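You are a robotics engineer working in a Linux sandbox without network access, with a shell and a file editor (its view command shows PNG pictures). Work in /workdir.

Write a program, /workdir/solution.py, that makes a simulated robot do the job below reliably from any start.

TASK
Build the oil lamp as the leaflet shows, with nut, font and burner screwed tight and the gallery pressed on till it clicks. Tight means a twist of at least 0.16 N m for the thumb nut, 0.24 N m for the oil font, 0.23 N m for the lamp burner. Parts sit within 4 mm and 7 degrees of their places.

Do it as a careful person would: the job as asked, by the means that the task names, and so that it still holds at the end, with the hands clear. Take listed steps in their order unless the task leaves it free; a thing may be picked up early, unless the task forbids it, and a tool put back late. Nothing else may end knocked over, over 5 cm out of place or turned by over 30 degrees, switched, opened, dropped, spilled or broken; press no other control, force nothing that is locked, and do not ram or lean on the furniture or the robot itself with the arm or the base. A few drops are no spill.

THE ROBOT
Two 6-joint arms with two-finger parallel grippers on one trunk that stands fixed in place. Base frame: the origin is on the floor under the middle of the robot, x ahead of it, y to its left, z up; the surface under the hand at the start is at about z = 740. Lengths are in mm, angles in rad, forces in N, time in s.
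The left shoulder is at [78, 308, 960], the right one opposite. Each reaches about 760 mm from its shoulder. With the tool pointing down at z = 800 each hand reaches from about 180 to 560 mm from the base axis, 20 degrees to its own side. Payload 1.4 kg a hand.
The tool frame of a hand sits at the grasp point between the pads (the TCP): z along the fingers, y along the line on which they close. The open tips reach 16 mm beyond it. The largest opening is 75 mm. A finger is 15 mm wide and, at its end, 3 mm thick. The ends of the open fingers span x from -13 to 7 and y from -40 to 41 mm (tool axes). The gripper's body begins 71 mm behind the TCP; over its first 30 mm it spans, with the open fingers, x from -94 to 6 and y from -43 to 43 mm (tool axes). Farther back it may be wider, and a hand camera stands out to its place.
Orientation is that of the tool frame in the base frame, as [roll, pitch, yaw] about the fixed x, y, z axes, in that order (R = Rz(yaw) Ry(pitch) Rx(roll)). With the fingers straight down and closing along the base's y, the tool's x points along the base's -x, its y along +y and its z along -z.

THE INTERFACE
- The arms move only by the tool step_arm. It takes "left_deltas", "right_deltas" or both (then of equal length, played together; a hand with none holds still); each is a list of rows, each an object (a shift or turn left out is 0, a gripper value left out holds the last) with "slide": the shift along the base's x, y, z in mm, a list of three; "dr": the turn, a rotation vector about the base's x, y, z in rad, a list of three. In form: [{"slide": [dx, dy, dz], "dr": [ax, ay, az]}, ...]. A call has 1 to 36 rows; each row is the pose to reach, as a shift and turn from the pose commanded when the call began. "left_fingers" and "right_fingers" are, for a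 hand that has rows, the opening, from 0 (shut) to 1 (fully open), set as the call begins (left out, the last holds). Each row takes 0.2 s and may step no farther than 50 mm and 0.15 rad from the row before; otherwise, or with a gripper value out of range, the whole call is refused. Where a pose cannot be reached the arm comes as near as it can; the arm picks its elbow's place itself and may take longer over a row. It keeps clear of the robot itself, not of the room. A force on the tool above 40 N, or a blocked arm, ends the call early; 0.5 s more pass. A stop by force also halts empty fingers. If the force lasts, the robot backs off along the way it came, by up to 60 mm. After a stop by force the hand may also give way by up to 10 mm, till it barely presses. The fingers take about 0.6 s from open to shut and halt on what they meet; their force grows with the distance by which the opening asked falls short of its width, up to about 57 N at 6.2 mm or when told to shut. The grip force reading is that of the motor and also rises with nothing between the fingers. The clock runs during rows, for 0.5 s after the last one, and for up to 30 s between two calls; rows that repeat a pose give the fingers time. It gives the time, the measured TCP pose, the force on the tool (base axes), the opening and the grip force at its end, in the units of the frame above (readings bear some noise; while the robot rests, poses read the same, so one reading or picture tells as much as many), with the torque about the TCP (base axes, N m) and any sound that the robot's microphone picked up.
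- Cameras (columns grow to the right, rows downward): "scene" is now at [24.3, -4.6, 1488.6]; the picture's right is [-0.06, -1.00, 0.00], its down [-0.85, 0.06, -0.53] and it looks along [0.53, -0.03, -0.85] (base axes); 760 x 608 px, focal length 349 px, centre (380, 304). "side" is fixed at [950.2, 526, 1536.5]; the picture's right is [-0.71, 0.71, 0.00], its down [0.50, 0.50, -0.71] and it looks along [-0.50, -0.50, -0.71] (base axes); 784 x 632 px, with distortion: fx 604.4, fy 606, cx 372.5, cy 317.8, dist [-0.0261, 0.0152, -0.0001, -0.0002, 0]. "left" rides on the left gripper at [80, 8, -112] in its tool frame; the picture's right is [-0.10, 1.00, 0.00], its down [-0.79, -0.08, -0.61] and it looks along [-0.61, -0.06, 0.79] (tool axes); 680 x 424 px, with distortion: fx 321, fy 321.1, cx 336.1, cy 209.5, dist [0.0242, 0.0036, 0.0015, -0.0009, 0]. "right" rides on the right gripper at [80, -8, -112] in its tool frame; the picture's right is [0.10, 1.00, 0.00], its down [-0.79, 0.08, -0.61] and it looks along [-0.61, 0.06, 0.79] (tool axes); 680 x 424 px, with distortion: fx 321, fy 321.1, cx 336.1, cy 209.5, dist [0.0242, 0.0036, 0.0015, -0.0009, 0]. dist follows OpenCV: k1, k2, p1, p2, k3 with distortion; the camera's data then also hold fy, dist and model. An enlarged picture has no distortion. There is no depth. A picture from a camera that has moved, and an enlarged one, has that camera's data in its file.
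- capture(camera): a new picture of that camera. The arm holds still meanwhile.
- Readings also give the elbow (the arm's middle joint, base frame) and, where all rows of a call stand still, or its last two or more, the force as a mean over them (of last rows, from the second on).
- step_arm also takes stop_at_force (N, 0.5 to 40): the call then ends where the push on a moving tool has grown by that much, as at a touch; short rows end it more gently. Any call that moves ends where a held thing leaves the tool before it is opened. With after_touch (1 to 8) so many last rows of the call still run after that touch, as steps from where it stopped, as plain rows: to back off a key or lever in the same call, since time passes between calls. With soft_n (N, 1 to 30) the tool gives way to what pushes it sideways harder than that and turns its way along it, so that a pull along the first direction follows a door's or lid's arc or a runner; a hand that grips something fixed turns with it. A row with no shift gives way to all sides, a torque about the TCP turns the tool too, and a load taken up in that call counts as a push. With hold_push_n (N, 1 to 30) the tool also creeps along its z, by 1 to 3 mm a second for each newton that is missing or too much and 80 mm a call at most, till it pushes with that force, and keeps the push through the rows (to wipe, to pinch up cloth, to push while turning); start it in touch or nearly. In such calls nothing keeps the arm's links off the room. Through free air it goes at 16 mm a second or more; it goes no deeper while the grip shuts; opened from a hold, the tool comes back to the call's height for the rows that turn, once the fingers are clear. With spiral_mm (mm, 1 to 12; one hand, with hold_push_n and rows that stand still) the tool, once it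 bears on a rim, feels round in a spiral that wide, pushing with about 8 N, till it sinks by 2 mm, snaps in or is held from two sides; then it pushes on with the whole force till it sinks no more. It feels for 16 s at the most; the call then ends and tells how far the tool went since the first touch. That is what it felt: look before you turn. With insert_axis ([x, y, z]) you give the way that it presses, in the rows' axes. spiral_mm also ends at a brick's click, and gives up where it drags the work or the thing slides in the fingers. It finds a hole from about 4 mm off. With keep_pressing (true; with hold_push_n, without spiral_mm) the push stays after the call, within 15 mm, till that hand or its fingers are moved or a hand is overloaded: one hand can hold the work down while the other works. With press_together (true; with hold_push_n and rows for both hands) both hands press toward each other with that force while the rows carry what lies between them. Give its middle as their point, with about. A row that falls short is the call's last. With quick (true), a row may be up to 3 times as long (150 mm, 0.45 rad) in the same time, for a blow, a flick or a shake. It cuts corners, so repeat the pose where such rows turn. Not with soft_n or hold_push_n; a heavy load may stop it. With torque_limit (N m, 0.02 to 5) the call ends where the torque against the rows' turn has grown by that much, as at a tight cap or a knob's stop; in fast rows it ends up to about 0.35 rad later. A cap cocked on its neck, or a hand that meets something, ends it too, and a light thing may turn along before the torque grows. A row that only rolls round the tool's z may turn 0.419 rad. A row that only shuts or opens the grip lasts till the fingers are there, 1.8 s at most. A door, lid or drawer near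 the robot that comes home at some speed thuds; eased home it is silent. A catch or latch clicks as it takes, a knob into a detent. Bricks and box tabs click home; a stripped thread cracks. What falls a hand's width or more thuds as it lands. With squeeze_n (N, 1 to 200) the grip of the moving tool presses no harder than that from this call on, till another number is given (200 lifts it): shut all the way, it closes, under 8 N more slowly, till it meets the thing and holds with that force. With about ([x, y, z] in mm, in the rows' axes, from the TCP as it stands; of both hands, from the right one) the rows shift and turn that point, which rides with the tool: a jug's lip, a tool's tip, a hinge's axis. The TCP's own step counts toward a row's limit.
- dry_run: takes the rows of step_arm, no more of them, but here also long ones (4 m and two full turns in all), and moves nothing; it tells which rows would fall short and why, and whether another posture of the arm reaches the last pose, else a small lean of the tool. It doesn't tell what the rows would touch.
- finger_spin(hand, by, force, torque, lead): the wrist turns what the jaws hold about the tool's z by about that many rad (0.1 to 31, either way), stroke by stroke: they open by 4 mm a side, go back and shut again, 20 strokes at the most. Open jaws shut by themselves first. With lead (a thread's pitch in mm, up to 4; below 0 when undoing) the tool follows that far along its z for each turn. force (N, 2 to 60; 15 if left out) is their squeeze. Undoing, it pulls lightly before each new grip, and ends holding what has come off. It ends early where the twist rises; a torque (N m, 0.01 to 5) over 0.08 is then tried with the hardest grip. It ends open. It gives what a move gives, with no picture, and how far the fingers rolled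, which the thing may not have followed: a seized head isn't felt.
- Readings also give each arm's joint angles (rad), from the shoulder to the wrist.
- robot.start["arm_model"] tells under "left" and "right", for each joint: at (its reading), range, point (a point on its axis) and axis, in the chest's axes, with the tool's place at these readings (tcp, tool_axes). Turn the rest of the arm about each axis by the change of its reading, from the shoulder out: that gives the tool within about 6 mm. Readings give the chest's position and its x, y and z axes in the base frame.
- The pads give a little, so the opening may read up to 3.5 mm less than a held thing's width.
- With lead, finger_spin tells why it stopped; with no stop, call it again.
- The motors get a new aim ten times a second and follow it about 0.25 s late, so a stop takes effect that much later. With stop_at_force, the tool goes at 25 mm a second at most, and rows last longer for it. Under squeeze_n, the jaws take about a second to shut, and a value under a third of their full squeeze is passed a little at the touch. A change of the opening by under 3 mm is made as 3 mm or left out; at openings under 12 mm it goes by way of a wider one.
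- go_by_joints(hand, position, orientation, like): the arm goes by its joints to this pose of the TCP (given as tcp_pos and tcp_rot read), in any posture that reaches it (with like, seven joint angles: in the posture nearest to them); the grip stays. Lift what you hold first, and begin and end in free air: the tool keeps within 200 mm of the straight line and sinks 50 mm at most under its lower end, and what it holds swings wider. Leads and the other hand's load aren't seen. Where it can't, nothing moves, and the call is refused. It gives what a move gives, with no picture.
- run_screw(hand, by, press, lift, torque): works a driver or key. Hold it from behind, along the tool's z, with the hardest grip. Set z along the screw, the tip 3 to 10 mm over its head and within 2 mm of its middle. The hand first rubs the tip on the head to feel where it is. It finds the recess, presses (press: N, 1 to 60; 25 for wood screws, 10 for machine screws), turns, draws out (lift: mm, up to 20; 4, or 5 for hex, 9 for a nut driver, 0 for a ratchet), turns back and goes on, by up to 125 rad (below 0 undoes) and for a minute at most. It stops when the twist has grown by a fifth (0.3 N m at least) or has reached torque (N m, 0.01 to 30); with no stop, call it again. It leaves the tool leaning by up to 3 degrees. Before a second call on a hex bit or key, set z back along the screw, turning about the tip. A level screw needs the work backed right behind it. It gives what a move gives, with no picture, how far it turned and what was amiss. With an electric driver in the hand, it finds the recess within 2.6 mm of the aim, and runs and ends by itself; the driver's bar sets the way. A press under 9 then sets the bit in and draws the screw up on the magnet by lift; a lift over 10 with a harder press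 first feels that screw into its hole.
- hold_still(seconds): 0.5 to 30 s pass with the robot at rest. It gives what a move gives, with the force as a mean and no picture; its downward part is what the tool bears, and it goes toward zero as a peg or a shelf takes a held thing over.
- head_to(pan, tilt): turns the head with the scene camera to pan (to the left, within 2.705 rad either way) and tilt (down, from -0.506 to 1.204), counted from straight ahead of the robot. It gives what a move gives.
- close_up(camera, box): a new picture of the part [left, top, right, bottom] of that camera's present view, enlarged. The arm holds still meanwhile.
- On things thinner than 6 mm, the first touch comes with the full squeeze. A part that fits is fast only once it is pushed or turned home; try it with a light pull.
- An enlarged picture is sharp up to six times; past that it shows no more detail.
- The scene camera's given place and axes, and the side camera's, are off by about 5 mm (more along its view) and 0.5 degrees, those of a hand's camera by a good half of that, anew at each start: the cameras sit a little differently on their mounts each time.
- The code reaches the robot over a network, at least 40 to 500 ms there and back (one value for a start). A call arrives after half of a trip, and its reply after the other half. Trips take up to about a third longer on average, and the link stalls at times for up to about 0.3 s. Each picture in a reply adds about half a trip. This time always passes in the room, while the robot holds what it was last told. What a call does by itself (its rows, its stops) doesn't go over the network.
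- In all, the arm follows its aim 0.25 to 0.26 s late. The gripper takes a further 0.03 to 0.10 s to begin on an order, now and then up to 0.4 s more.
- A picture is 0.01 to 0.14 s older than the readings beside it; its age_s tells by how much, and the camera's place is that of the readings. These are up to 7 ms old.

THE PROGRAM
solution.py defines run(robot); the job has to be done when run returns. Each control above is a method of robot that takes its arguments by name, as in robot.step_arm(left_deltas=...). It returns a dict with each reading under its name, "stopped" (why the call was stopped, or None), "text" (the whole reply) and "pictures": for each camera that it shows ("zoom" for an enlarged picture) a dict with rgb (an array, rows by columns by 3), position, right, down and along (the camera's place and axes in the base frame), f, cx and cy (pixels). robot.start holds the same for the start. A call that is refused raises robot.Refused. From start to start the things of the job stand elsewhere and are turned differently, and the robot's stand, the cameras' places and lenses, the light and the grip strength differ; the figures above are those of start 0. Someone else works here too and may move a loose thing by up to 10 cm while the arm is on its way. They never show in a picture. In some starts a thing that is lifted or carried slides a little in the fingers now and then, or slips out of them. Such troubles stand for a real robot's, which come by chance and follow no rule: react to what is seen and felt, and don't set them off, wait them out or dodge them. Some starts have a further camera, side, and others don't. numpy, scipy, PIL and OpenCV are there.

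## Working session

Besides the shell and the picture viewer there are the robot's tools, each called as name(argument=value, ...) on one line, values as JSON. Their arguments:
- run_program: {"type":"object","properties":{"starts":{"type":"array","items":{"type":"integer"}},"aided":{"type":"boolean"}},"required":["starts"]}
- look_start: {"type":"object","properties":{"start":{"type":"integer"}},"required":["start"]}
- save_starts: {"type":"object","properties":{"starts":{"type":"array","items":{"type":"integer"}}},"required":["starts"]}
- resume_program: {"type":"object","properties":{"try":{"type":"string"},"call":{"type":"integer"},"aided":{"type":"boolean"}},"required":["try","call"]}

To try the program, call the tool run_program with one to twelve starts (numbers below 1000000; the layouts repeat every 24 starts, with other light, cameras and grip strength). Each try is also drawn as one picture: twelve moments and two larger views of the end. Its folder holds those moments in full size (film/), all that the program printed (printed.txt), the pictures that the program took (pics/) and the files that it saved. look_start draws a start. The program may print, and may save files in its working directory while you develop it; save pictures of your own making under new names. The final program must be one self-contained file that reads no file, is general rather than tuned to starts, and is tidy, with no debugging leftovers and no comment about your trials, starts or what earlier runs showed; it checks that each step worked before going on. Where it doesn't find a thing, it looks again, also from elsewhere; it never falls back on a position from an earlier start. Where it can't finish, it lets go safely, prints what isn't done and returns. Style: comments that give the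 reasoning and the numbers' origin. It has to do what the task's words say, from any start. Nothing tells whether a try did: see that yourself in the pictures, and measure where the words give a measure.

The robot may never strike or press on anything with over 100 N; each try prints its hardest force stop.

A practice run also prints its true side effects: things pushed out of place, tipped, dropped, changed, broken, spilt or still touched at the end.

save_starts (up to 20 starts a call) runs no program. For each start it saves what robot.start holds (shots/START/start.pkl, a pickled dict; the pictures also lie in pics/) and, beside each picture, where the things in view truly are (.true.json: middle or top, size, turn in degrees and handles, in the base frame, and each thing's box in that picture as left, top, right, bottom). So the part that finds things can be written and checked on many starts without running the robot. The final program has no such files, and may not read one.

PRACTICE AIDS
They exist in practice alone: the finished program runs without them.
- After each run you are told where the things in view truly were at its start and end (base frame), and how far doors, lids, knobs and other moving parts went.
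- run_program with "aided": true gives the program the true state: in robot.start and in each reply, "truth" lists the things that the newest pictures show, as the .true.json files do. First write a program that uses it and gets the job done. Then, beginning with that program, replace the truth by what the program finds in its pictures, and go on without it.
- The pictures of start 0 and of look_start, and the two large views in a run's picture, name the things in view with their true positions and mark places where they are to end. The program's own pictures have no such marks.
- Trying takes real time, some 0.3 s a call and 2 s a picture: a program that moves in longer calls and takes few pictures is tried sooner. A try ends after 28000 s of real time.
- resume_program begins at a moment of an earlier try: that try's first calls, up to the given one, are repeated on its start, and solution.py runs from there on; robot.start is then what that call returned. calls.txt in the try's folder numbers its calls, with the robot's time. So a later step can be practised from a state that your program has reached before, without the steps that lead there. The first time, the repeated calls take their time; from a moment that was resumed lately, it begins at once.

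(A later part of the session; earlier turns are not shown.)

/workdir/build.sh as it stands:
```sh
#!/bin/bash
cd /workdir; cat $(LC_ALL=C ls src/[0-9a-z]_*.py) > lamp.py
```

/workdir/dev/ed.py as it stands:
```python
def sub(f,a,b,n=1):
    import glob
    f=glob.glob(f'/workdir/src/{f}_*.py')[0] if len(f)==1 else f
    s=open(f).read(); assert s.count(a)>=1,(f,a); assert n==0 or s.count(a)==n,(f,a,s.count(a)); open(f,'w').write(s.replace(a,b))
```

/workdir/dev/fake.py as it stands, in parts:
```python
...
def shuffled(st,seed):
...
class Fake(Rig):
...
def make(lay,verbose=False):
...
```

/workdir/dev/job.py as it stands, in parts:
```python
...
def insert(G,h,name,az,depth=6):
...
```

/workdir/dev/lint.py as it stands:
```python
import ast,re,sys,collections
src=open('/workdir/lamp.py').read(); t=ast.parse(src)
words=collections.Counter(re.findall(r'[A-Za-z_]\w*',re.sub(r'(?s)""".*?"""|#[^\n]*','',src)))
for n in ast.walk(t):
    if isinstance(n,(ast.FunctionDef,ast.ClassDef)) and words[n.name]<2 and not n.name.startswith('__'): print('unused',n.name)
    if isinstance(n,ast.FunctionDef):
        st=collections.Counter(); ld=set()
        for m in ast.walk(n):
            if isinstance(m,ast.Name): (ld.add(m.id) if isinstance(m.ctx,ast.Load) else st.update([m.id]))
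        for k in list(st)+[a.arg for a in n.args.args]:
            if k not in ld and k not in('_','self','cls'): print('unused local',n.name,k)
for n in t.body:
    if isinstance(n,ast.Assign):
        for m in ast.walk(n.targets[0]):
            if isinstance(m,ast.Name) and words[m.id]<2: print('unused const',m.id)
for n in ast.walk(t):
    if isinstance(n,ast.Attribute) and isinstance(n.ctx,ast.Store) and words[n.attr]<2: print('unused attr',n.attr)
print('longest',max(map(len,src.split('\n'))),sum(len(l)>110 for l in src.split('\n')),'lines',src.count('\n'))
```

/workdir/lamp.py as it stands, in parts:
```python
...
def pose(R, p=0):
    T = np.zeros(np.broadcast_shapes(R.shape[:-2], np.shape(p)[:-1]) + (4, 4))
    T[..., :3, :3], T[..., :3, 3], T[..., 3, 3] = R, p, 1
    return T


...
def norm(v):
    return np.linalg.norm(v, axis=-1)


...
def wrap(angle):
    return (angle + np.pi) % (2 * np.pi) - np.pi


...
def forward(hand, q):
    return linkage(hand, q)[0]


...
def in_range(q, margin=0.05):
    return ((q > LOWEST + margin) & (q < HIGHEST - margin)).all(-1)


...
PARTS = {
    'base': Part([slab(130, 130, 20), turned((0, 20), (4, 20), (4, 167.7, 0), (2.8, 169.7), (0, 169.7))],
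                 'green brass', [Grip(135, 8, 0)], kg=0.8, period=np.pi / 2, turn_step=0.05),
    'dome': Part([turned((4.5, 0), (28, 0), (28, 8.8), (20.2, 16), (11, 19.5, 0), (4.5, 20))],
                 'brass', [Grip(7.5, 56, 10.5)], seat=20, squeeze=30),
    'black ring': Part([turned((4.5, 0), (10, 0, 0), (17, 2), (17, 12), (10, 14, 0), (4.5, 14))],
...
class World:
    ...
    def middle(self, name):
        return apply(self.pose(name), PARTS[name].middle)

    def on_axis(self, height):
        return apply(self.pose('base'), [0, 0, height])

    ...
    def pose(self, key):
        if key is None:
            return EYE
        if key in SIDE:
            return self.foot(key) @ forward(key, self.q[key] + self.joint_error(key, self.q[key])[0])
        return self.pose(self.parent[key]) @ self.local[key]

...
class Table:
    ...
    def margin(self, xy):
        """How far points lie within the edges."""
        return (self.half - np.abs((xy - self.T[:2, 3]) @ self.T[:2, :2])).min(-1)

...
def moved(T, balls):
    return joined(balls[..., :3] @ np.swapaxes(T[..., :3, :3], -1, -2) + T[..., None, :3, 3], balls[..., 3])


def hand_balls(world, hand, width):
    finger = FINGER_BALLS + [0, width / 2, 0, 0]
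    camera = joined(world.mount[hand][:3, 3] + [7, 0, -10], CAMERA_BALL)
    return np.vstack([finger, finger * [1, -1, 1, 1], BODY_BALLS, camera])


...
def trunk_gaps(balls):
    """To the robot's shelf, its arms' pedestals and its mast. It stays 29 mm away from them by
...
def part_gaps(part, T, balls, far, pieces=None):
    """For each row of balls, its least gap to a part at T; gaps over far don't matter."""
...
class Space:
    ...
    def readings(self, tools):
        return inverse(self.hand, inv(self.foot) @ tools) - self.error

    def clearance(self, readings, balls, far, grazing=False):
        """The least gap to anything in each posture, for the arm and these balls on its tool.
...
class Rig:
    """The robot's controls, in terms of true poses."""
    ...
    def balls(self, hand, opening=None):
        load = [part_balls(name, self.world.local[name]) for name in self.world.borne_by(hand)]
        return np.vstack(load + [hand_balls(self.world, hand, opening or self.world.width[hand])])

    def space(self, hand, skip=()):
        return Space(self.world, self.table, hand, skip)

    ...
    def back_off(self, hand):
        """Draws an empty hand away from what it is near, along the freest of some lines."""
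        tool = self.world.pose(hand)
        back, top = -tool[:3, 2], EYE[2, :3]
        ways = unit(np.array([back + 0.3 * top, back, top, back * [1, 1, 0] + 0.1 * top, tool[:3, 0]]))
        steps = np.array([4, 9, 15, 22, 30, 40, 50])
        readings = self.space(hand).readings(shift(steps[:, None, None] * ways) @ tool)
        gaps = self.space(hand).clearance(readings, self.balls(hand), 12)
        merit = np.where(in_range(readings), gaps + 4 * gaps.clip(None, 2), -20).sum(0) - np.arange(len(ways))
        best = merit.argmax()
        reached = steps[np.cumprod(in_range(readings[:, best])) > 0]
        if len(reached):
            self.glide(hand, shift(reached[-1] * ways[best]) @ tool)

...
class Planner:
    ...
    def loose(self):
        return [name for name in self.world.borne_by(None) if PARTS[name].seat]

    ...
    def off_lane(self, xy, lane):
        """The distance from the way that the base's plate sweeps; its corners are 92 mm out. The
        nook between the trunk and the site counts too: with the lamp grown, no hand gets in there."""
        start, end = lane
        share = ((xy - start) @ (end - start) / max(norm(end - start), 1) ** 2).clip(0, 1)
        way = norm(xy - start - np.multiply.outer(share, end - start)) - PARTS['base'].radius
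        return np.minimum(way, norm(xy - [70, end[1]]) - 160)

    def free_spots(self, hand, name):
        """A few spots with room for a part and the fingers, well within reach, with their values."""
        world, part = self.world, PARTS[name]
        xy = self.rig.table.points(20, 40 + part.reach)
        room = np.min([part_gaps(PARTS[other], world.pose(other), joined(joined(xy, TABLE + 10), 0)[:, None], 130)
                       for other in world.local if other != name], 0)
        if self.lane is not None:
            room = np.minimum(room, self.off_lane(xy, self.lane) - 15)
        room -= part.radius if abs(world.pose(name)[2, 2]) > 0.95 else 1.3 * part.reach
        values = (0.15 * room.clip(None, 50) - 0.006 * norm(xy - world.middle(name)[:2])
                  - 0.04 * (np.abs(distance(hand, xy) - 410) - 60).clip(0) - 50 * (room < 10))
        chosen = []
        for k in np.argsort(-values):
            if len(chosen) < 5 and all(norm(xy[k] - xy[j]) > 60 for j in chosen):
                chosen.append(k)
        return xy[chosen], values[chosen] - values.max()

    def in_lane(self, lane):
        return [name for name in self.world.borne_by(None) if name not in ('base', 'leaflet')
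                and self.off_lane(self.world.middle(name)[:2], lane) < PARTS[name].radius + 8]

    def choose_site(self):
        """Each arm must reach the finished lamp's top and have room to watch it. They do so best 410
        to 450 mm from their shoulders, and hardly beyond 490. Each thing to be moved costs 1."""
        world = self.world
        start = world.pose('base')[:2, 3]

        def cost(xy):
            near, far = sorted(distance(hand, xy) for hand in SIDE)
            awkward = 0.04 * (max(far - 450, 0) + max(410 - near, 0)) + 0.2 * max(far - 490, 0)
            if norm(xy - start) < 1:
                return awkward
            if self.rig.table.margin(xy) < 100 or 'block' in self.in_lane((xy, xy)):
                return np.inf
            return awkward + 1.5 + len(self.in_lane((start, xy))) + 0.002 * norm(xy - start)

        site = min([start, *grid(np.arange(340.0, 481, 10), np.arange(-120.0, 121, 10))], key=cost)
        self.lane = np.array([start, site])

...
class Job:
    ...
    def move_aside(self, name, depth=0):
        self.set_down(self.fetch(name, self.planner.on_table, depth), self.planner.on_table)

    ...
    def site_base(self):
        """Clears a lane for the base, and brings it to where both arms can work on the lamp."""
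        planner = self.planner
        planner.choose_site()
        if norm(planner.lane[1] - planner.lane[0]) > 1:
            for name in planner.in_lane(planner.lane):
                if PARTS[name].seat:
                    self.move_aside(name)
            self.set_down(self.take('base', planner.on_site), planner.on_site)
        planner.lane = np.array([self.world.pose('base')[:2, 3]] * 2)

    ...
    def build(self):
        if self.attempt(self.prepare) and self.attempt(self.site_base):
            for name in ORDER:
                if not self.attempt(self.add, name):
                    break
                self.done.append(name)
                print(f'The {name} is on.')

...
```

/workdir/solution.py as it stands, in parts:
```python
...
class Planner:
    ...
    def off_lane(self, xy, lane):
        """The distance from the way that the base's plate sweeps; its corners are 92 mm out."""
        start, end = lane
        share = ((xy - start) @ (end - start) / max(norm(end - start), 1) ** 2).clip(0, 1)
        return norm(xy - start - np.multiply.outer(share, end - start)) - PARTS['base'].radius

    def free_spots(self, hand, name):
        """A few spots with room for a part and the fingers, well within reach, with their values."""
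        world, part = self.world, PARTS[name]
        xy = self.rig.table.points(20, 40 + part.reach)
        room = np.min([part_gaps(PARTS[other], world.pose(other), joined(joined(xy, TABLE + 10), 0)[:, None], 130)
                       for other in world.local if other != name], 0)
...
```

```bash
cd /workdir/dev; python - <<'E'
from ed import *
sub('9','''        """The distance from the way that the base's plate sweeps; its corners are 92 mm out. The
        nook between the trunk and the site counts too: with the lamp grown, no hand gets in there."""
        start, end = lane
        share = ((xy - start) @ (end - start) / max(norm(end - start), 1) ** 2).clip(0, 1)
        way = norm(xy - start - np.multiply.outer(share, end - start)) - PARTS['base'].radius
        return np.minimum(way, norm(xy - [70, end[1]]) - 160)
''','''        """The distance from the way that the base's plate sweeps; its corners are 92 mm out."""
        start, end = lane
        share = ((xy - start) @ (end - start) / max(norm(end - start), 1) ** 2).clip(0, 1)
        return norm(xy - start - np.multiply.outer(share, end - start)) - PARTS['base'].radius

    def off_nook(self, xy, lane):
        """The distance from the nook between the trunk and the lane's end. Within 230 mm of the
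        robot's axis the hand has to lean back, and the grown lamp leaves it no room for that."""
        return norm(xy - [70, lane[1][1]]) - 160
''')
sub('9','''            room = np.minimum(room, self.off_lane(xy, self.lane) - 15)
''','''            room = np.min([room, self.off_lane(xy, self.lane) - 15, self.off_nook(xy, self.lane)], 0)
''')
sub('9','''    def choose_site(self):
''','''    def in_the_way(self, lane):
        """The things in the base's lane, if it is to move, and the parts in the nook."""
        swept = self.in_lane(lane) if norm(lane[1] - lane[0]) > 1 else []
        return swept + [name for name in self.loose() if name not in swept
                        and self.off_nook(self.world.middle(name)[:2], lane) < PARTS[name].radius + 8]

    def choose_site(self):
''')
sub('9','''            if norm(xy - start) < 1:
                return awkward
            if self.rig.table.margin(xy) < 100 or 'block' in self.in_lane((xy, xy)):
                return np.inf
            return awkward + 1.5 + len(self.in_lane((start, xy))) + 0.002 * norm(xy - start)
''','''            moves = norm(xy - start) > 1
            if moves and (self.rig.table.margin(xy) < 100 or 'block' in self.in_lane((xy, xy))):
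                return np.inf
            return awkward + 1.5 * moves + len(self.in_the_way((start, xy))) + 0.002 * norm(xy - start)
''')
sub('a','''        planner.choose_site()
        if norm(planner.lane[1] - planner.lane[0]) > 1:
            for name in planner.in_lane(planner.lane):
                if PARTS[name].seat:
                    self.move_aside(name)
            self.set_down''','''        planner.choose_site()
        for name in planner.in_the_way(planner.lane):
            if PARTS[name].seat:
                self.move_aside(name)
        if norm(planner.lane[1] - planner.lane[0]) > 1:
            self.set_down''')
sub('a','"""Clears a lane for the base, and brings','"""Clears the way for the base, and brings')
E
cd ..; ./build.sh; cd dev; python lint.py; (python fake.py $(seq 0 2 22) > /tmp/m1.txt & python fake.py $(seq 1 2 23) > /tmp/m2.txt; wait); cat /tmp/m1.txt /tmp/m2.txt | sed 's/ pics.*site/ site/; s/dome.*\[.*\[.*\[/ .. /' | cut -c1-230
```

```text
unused local edges eye
unused local on_lamp hand
unused local on_site hand
unused local on_site name
unused local right_below hand
longest 120 33 lines 2638
0 ok [] cpu 9 robot 1620s site [389.87   0.23] black/l26 base/l38  .. 'HIT holder -1.2 glide/lower/put_on', 'HIT holder -1.2 release/put_on/add']
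2 ok [] cpu 12 robot 1752s site [379.83  10.17] font/l26 burne/l26 cup/r26 bead/l26 sprea/l26 base/l26  .. 'HIT holder -1.2 glide/lower/put_on', 'HIT holder -1.2 release/put_on/add']
4 ok [] cpu 9 robot 1628s site [389.57  -0.11] burne/l26 base/l26  .. 'HIT holder -1.2 glide/lower/put_on', 'HIT holder -1.2 release/put_on/add']
6 ok [] cpu 9 robot 1693s site [369.83  20.17] galle/r26 cup/r26 bead/r26 base/l26  .. 'HIT dome -1.3 glide/lift/fetch', 'HIT dome -1.6 fingers/grasp/grasp', 'HIT dome -1.6 glide/settle/grasp', 'HIT holder -1.2 glide/lower/put_on'
8 ok [] cpu 8 robot 1609s site [422.03   7.38]  .. 'HIT holder -1.2 glide/lower/put_on', 'HIT holder -1.2 release/put_on/add']
10 ok [] cpu 10 robot 1594s site [358.18  51.2 ] base/r26  .. 'HIT holder -1.2 glide/lower/put_on', 'HIT holder -1.2 release/put_on/add']
12 ok [] cpu 9 robot 1662s site [399.99   0.4 ] font/l26 stem/l26 sprea/r26 base/l38  .. 'HIT holder -1.2 glide/lower/put_on', 'HIT holder -1.2 release/put_on/add']
14 ok [] cpu 10 robot 1727s site [400.05  -9.56] font/r26 crown/l26 stem/l26 wick/r50 base/l26  .. 'HIT holder -1.2 glide/lower/put_on', 'HIT holder -1.2 release/put_on/add']
16 ok [] cpu 11 robot 1728s site [389.97   0.34] stem/r26 burne/r26 chimn/r26 bead/r26 sprea/r26 base/l50  .. 'HIT holder -1.2 glide/lower/put_on', 'HIT holder -1.2 release/put_on/add']
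18 ok [] cpu 9 robot 1636s site [390.    0.4] burne/l32 black/r26 base/l38  .. 'HIT holder -1.2 glide/lower/put_on', 'HIT holder -1.2 release/put_on/add']
20 ok [] cpu 9 robot 1604s site [340.05  60.43] bead/r26 galle/r-4 base/l26  .. 'HIT holder -1.2 glide/lower/put_on', 'HIT holder -1.2 release/put_on/add']
22 ok [] cpu 10 robot 1688s site [379.82  40.16] crown/r26 cup/l26 bead/l26 base/l50  .. 'HIT holder -1.4 glide/lower/put_on', 'HIT holder -1.4 release/put_on/add']
1 ok [] cpu 10 robot 1676s site [409.82   0.18] crown/l26 base/l26  .. 'HIT holder -1.2 glide/lower/put_on', 'HIT holder -1.2 release/put_on/add']
3 ok [] cpu 10 robot 1633s site [379.61   9.93] burne/l26 base/l26  .. 'HIT holder -1.2 glide/lower/put_on', 'HIT holder -1.2 release/put_on/add']
5 ok [] cpu 11 robot 1644s site [339.83  50.15] burne/r26 black/r26 bead/l26 base/l26  .. 'HIT holder -1.2 glide/lower/put_on', 'HIT holder -1.2 release/put_on/add']
7 ok [] cpu 10 robot 1724s site [389.98   0.37] font/l26 burne/l26 bead/r26 brass/r26 sprea/r26 base/l44  .. 'HIT holder -1.2 glide/lower/put_on', 'HIT holder -1.2 release/put_on/add']
9 ok [] cpu 9 robot 1733s site [419.83  30.14]  .. 'HIT holder -1.4 glide/lower/put_on', 'HIT holder -1.4 release/put_on/add']
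11 ok [] cpu 10 robot 1655s site [389.84   0.2 ] burne/l14 chimn/r26 base/l26  .. 'HIT holder -1.2 glide/lower/put_on', 'HIT holder -1.2 release/put_on/add']
13 ok [] cpu 9 robot 1647s site [390.02   0.42] cup/r26 bead/r26 base/l32  .. 'HIT holder -1.2 glide/lower/put_on', 'HIT holder -1.2 release/put_on/add']
15 ok [] cpu 10 robot 1642s site [350.06  40.43] galle/r26 bead/r26 base/l26  .. 'HIT holder -1.2 glide/lower/put_on', 'HIT holder -1.2 release/put_on/add']
17 ok [] cpu 9 robot 1698s site [439.79  10.15] base/l26  .. 'HIT holder -1.2 glide/lower/put_on', 'HIT holder -1.2 release/put_on/add']
19 ok [] cpu 10 robot 1792s site [429.79  10.16] stem/r26 burne/l26 galle/l26 sprea/r26 wick/l26 base/l32  .. 'HIT holder -1.4 glide/lower/put_on', 'HIT holder -1.4 release/put_on/add']
21 ok [] cpu 10 robot 1710s site [369.86  20.21]  .. 'HIT holder -1.2 glide/lower/put_on', 'HIT holder -1.2 release/put_on/add']
23 ok [] cpu 10 robot 1687s site [349.58  -0.06]  .. 'HIT holder -1.2 glide/lower/put_on', 'HIT holder -1.2 release/put_on/add', 'HIT prep -1.1 glide/pick/pick', 'HIT prep -1.2 glide/settle/grasp']
```

```bash
cd /workdir/dev; (timeout 560 python fake.py $(for s in $(seq 0 23); do echo $s:$((s+300)) $s:$((s+400)); done | head -24 | tr '\n' ' ' | cut -d' ' -f1-40) > /tmp/m1.txt & timeout 560 python fake.py $(for s in $(seq 23 -1 4); do echo $s:$((s+500)) $s:$((s+600)); done) > /tmp/m2.txt; wait); cat /tmp/m1.txt /tmp/m2.txt | awk '/LEFT|Trouble/{print} / ok /{n++} END{print n" ok"}' | cut -c1-250; cat /tmp/m1.txt /tmp/m2.txt | grep -o "'\(HIT [a-z ]* -\([2-9]\|[1-9][0-9]\)\.[0-9][^']*\|RANGE[^']*\|JUMP[^']*\)'" | sort | uniq -c
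```

```text
    Trouble: no hand can get at the nut. @add:60/add:2568/fetch:2236/take:2232
80 ok
      1 'HIT nut -2.7 glide/back_off/put_on'
      1 'HIT nut -2.8 glide/back_off/put_on'
      1 'HIT nut -3.0 glide/back_off/put_on'
      1 'HIT nut -3.5 glide/back_off/put_on'
      2 'HIT nut -3.6 glide/back_off/put_on'
      1 'HIT nut -4.4 glide/back_off/put_on'
```

```bash
cd /workdir/dev; grep -h "HIT nut -[34]" /tmp/m1.txt /tmp/m2.txt | sed 's/ cpu.*cup/ cup/' | cut -c1-300; cat > t23.py <<'E'
from fake import *
b0=Rig.back_off
def back_off(s,hand):
    W=s.world
    if s.step=='nut':
        q0=W.q[hand].copy(); f0=Fake.follow
        def follow(s,hand,path,*a,**k):
            for q in [q0,*path]:
                print('  ',forward(hand,q)[:3,3].round(),{n:round(float(part_gaps(PARTS[n],W.pose(n),moved(forward(hand,q),hand_balls(W,hand,W.width[hand]))[None],20)[0]),1) for n in W.local if norm(W.middle(n)[:2]-W.on_axis(0)[:2])<10},'all',s.space(hand).clearance(q[None],s.balls(hand),20).round(1),'trunk',trunk_gaps(moved(forward(hand,q),s.balls(hand)[::-2])).min().round(1))
            f0(s,hand,path,*a,**k)
        Fake.follow=follow; b0(s,hand); Fake.follow=f0; print(s.notes); raise SystemExit
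    b0(s,hand)
Rig.back_off=back_off
st,seed=map(int,sys.argv[1].split(':')); J=make(shuffled(st,seed)); J.build()
E
python t23.py $(grep -h "HIT nut -4" /tmp/m1.txt /tmp/m2.txt | head -1 | cut -d' ' -f1)
```

```text
18:418 ok [] cup/l26 nut/r26 [l5 4.0] font/l32 [l20 2.5] holde/l26 burne/r26 [l25 2.5] wick/r26 galle/r32 sprea/r26 chimn/r44 shade/l50 crown/r44 ['HIT holder -1.2 glide/lower/put_on', 'HIT holder -1.2 release/put_on/add', 'HIT nut -4.4 glide/back_off/put_on']
19:319 ok [] cup/r38 nut/r26 [l20 2.9] font/r50 [l30 2.3] holde/l26 burne/r26 [l35 2.3] wick/l32 galle/l32 sprea/l32 chimn/l44 shade/r56 crown/l44 ['HIT holder -1.2 glide/lower/put_on', 'HIT holder -1.2 release/put_on/add', 'HIT nut -3.5 glide/back_off/put_on']
19:419 ok [] cup/l26 nut/r26 [l20 2.9] font/r26 [l30 2.3] holde/l26 burne/r26 [l35 2.3] wick/r50 galle/l32 sprea/r32 chimn/l50 shade/r56 crown/l44 ['HIT holder -1.2 glide/lower/put_on', 'HIT holder -1.2 release/put_on/add', 'HIT nut -3.6 glide/back_off/put_on']
19:519 ok [] cup/l26 nut/r26 [l20 2.9] font/r26 [l30 2.3] holde/l26 burne/l44 [l35 2.3] wick/l32 galle/l32 sprea/l32 chimn/r44 shade/r56 crown/l44 ['HIT holder -1.2 glide/lower/put_on', 'HIT holder -1.2 release/put_on/add', 'HIT nut -3.6 glide/back_off/put_on']
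9:609 ok [] cup/l26 nut/r26 [l10 3.2] font/r32 [l25 2.3] holde/r26 burne/l26 [l30 2.3] wick/l26 galle/l26 sprea/l26 chimn/l44 shade/l56 crown/r44 ['HIT holder -1.2 glide/lower/put_on', 'HIT holder -1.2 release/put_on/add', 'HIT nut -3.0 glide/back_off/put_on']
   [388.  24. 907.] {'base': 16.4, 'dome': 20.0, 'black ring': 20.0, 'stem': 20.0, 'brass ring': 20.0, 'bead': 20.0, 'cup': 6.1, 'nut': 6.4} all [5.1] trunk 143.6
   [378.  32. 910.] {'base': 17.5, 'dome': 20.0, 'black ring': 20.0, 'stem': 20.0, 'brass ring': 20.0, 'bead': 20.0, 'cup': 8.7, 'nut': 7.5} all [8.5] trunk 139.8
   [369.  40. 913.] {'base': 20.0, 'dome': 20.0, 'black ring': 20.0, 'stem': 20.0, 'brass ring': 20.0, 'bead': 20.0, 'cup': 15.1, 'nut': 13.4} all [8.1] trunk 136.5
   [360.  48. 916.] {'base': 20.0, 'dome': 20.0, 'black ring': 20.0, 'stem': 20.0, 'brass ring': 20.0, 'bead': 20.0, 'cup': 20.0, 'nut': 20.0} all [1.8] trunk 133.6
   [351.  56. 919.] {'base': 20.0, 'dome': 20.0, 'black ring': 20.0, 'stem': 20.0, 'brass ring': 20.0, 'bead': 20.0, 'cup': 20.0, 'nut': 20.0} all [-4.4] trunk 131.1
['HIT nut -4.4 follow/glide/back_off']
```

```bash
cd /workdir/dev; python - <<'E'
from ed import *
sub('7','''        reached = steps[np.cumprod(in_range(readings[:, best])) > 0]
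''','''        # Past 30 mm the fingers are clear, so there it stops short of anything else.
        reached = steps[np.cumprod(in_range(readings[:, best]) & ((steps <= 30) | (gaps[:, best] > 3))) > 0]
''')
E
cd ..; ./build.sh; cd dev; python fake.py 18:418 19:319 | sed 's/ cpu.*crown/ crown/'; (python t21.py 1 40 > /tmp/m1.txt &  python t21.py 2 40 > /tmp/m2.txt; wait); cat /tmp/m1.txt /tmp/m2.txt | cut -c1-150 | grep -v Trouble | awk '/FAIL/{print} / ok /{n++} END{print n" ok"}'; cat /tmp/m1.txt /tmp/m2.txt | grep Trouble | sed 's/@.*//' | sort | uniq -c
```

```text
18:418 ok [] crown/r44 ['HIT holder -1.2 glide/lower/put_on', 'HIT holder -1.2 release/put_on/add']
19:319 ok [] crown/l44 ['HIT holder -1.2 glide/lower/put_on', 'HIT holder -1.2 release/put_on/add']
crown [353.   4.] [209.   9.] FAIL cpu 2  []
burner [330.  10.] [219. -57.] FAIL cpu 2  []
66 ok
      1     Trouble: no hand can get at the burner. 
      1     Trouble: no hand can get at the crown. 
```

```bash
cd /workdir
cat > solution.py <<'E'
import sys; sys.path.insert(0,'/workdir/dev'); import wrap
def run(robot): wrap.go(robot)
E
```

```text
(no output)
```

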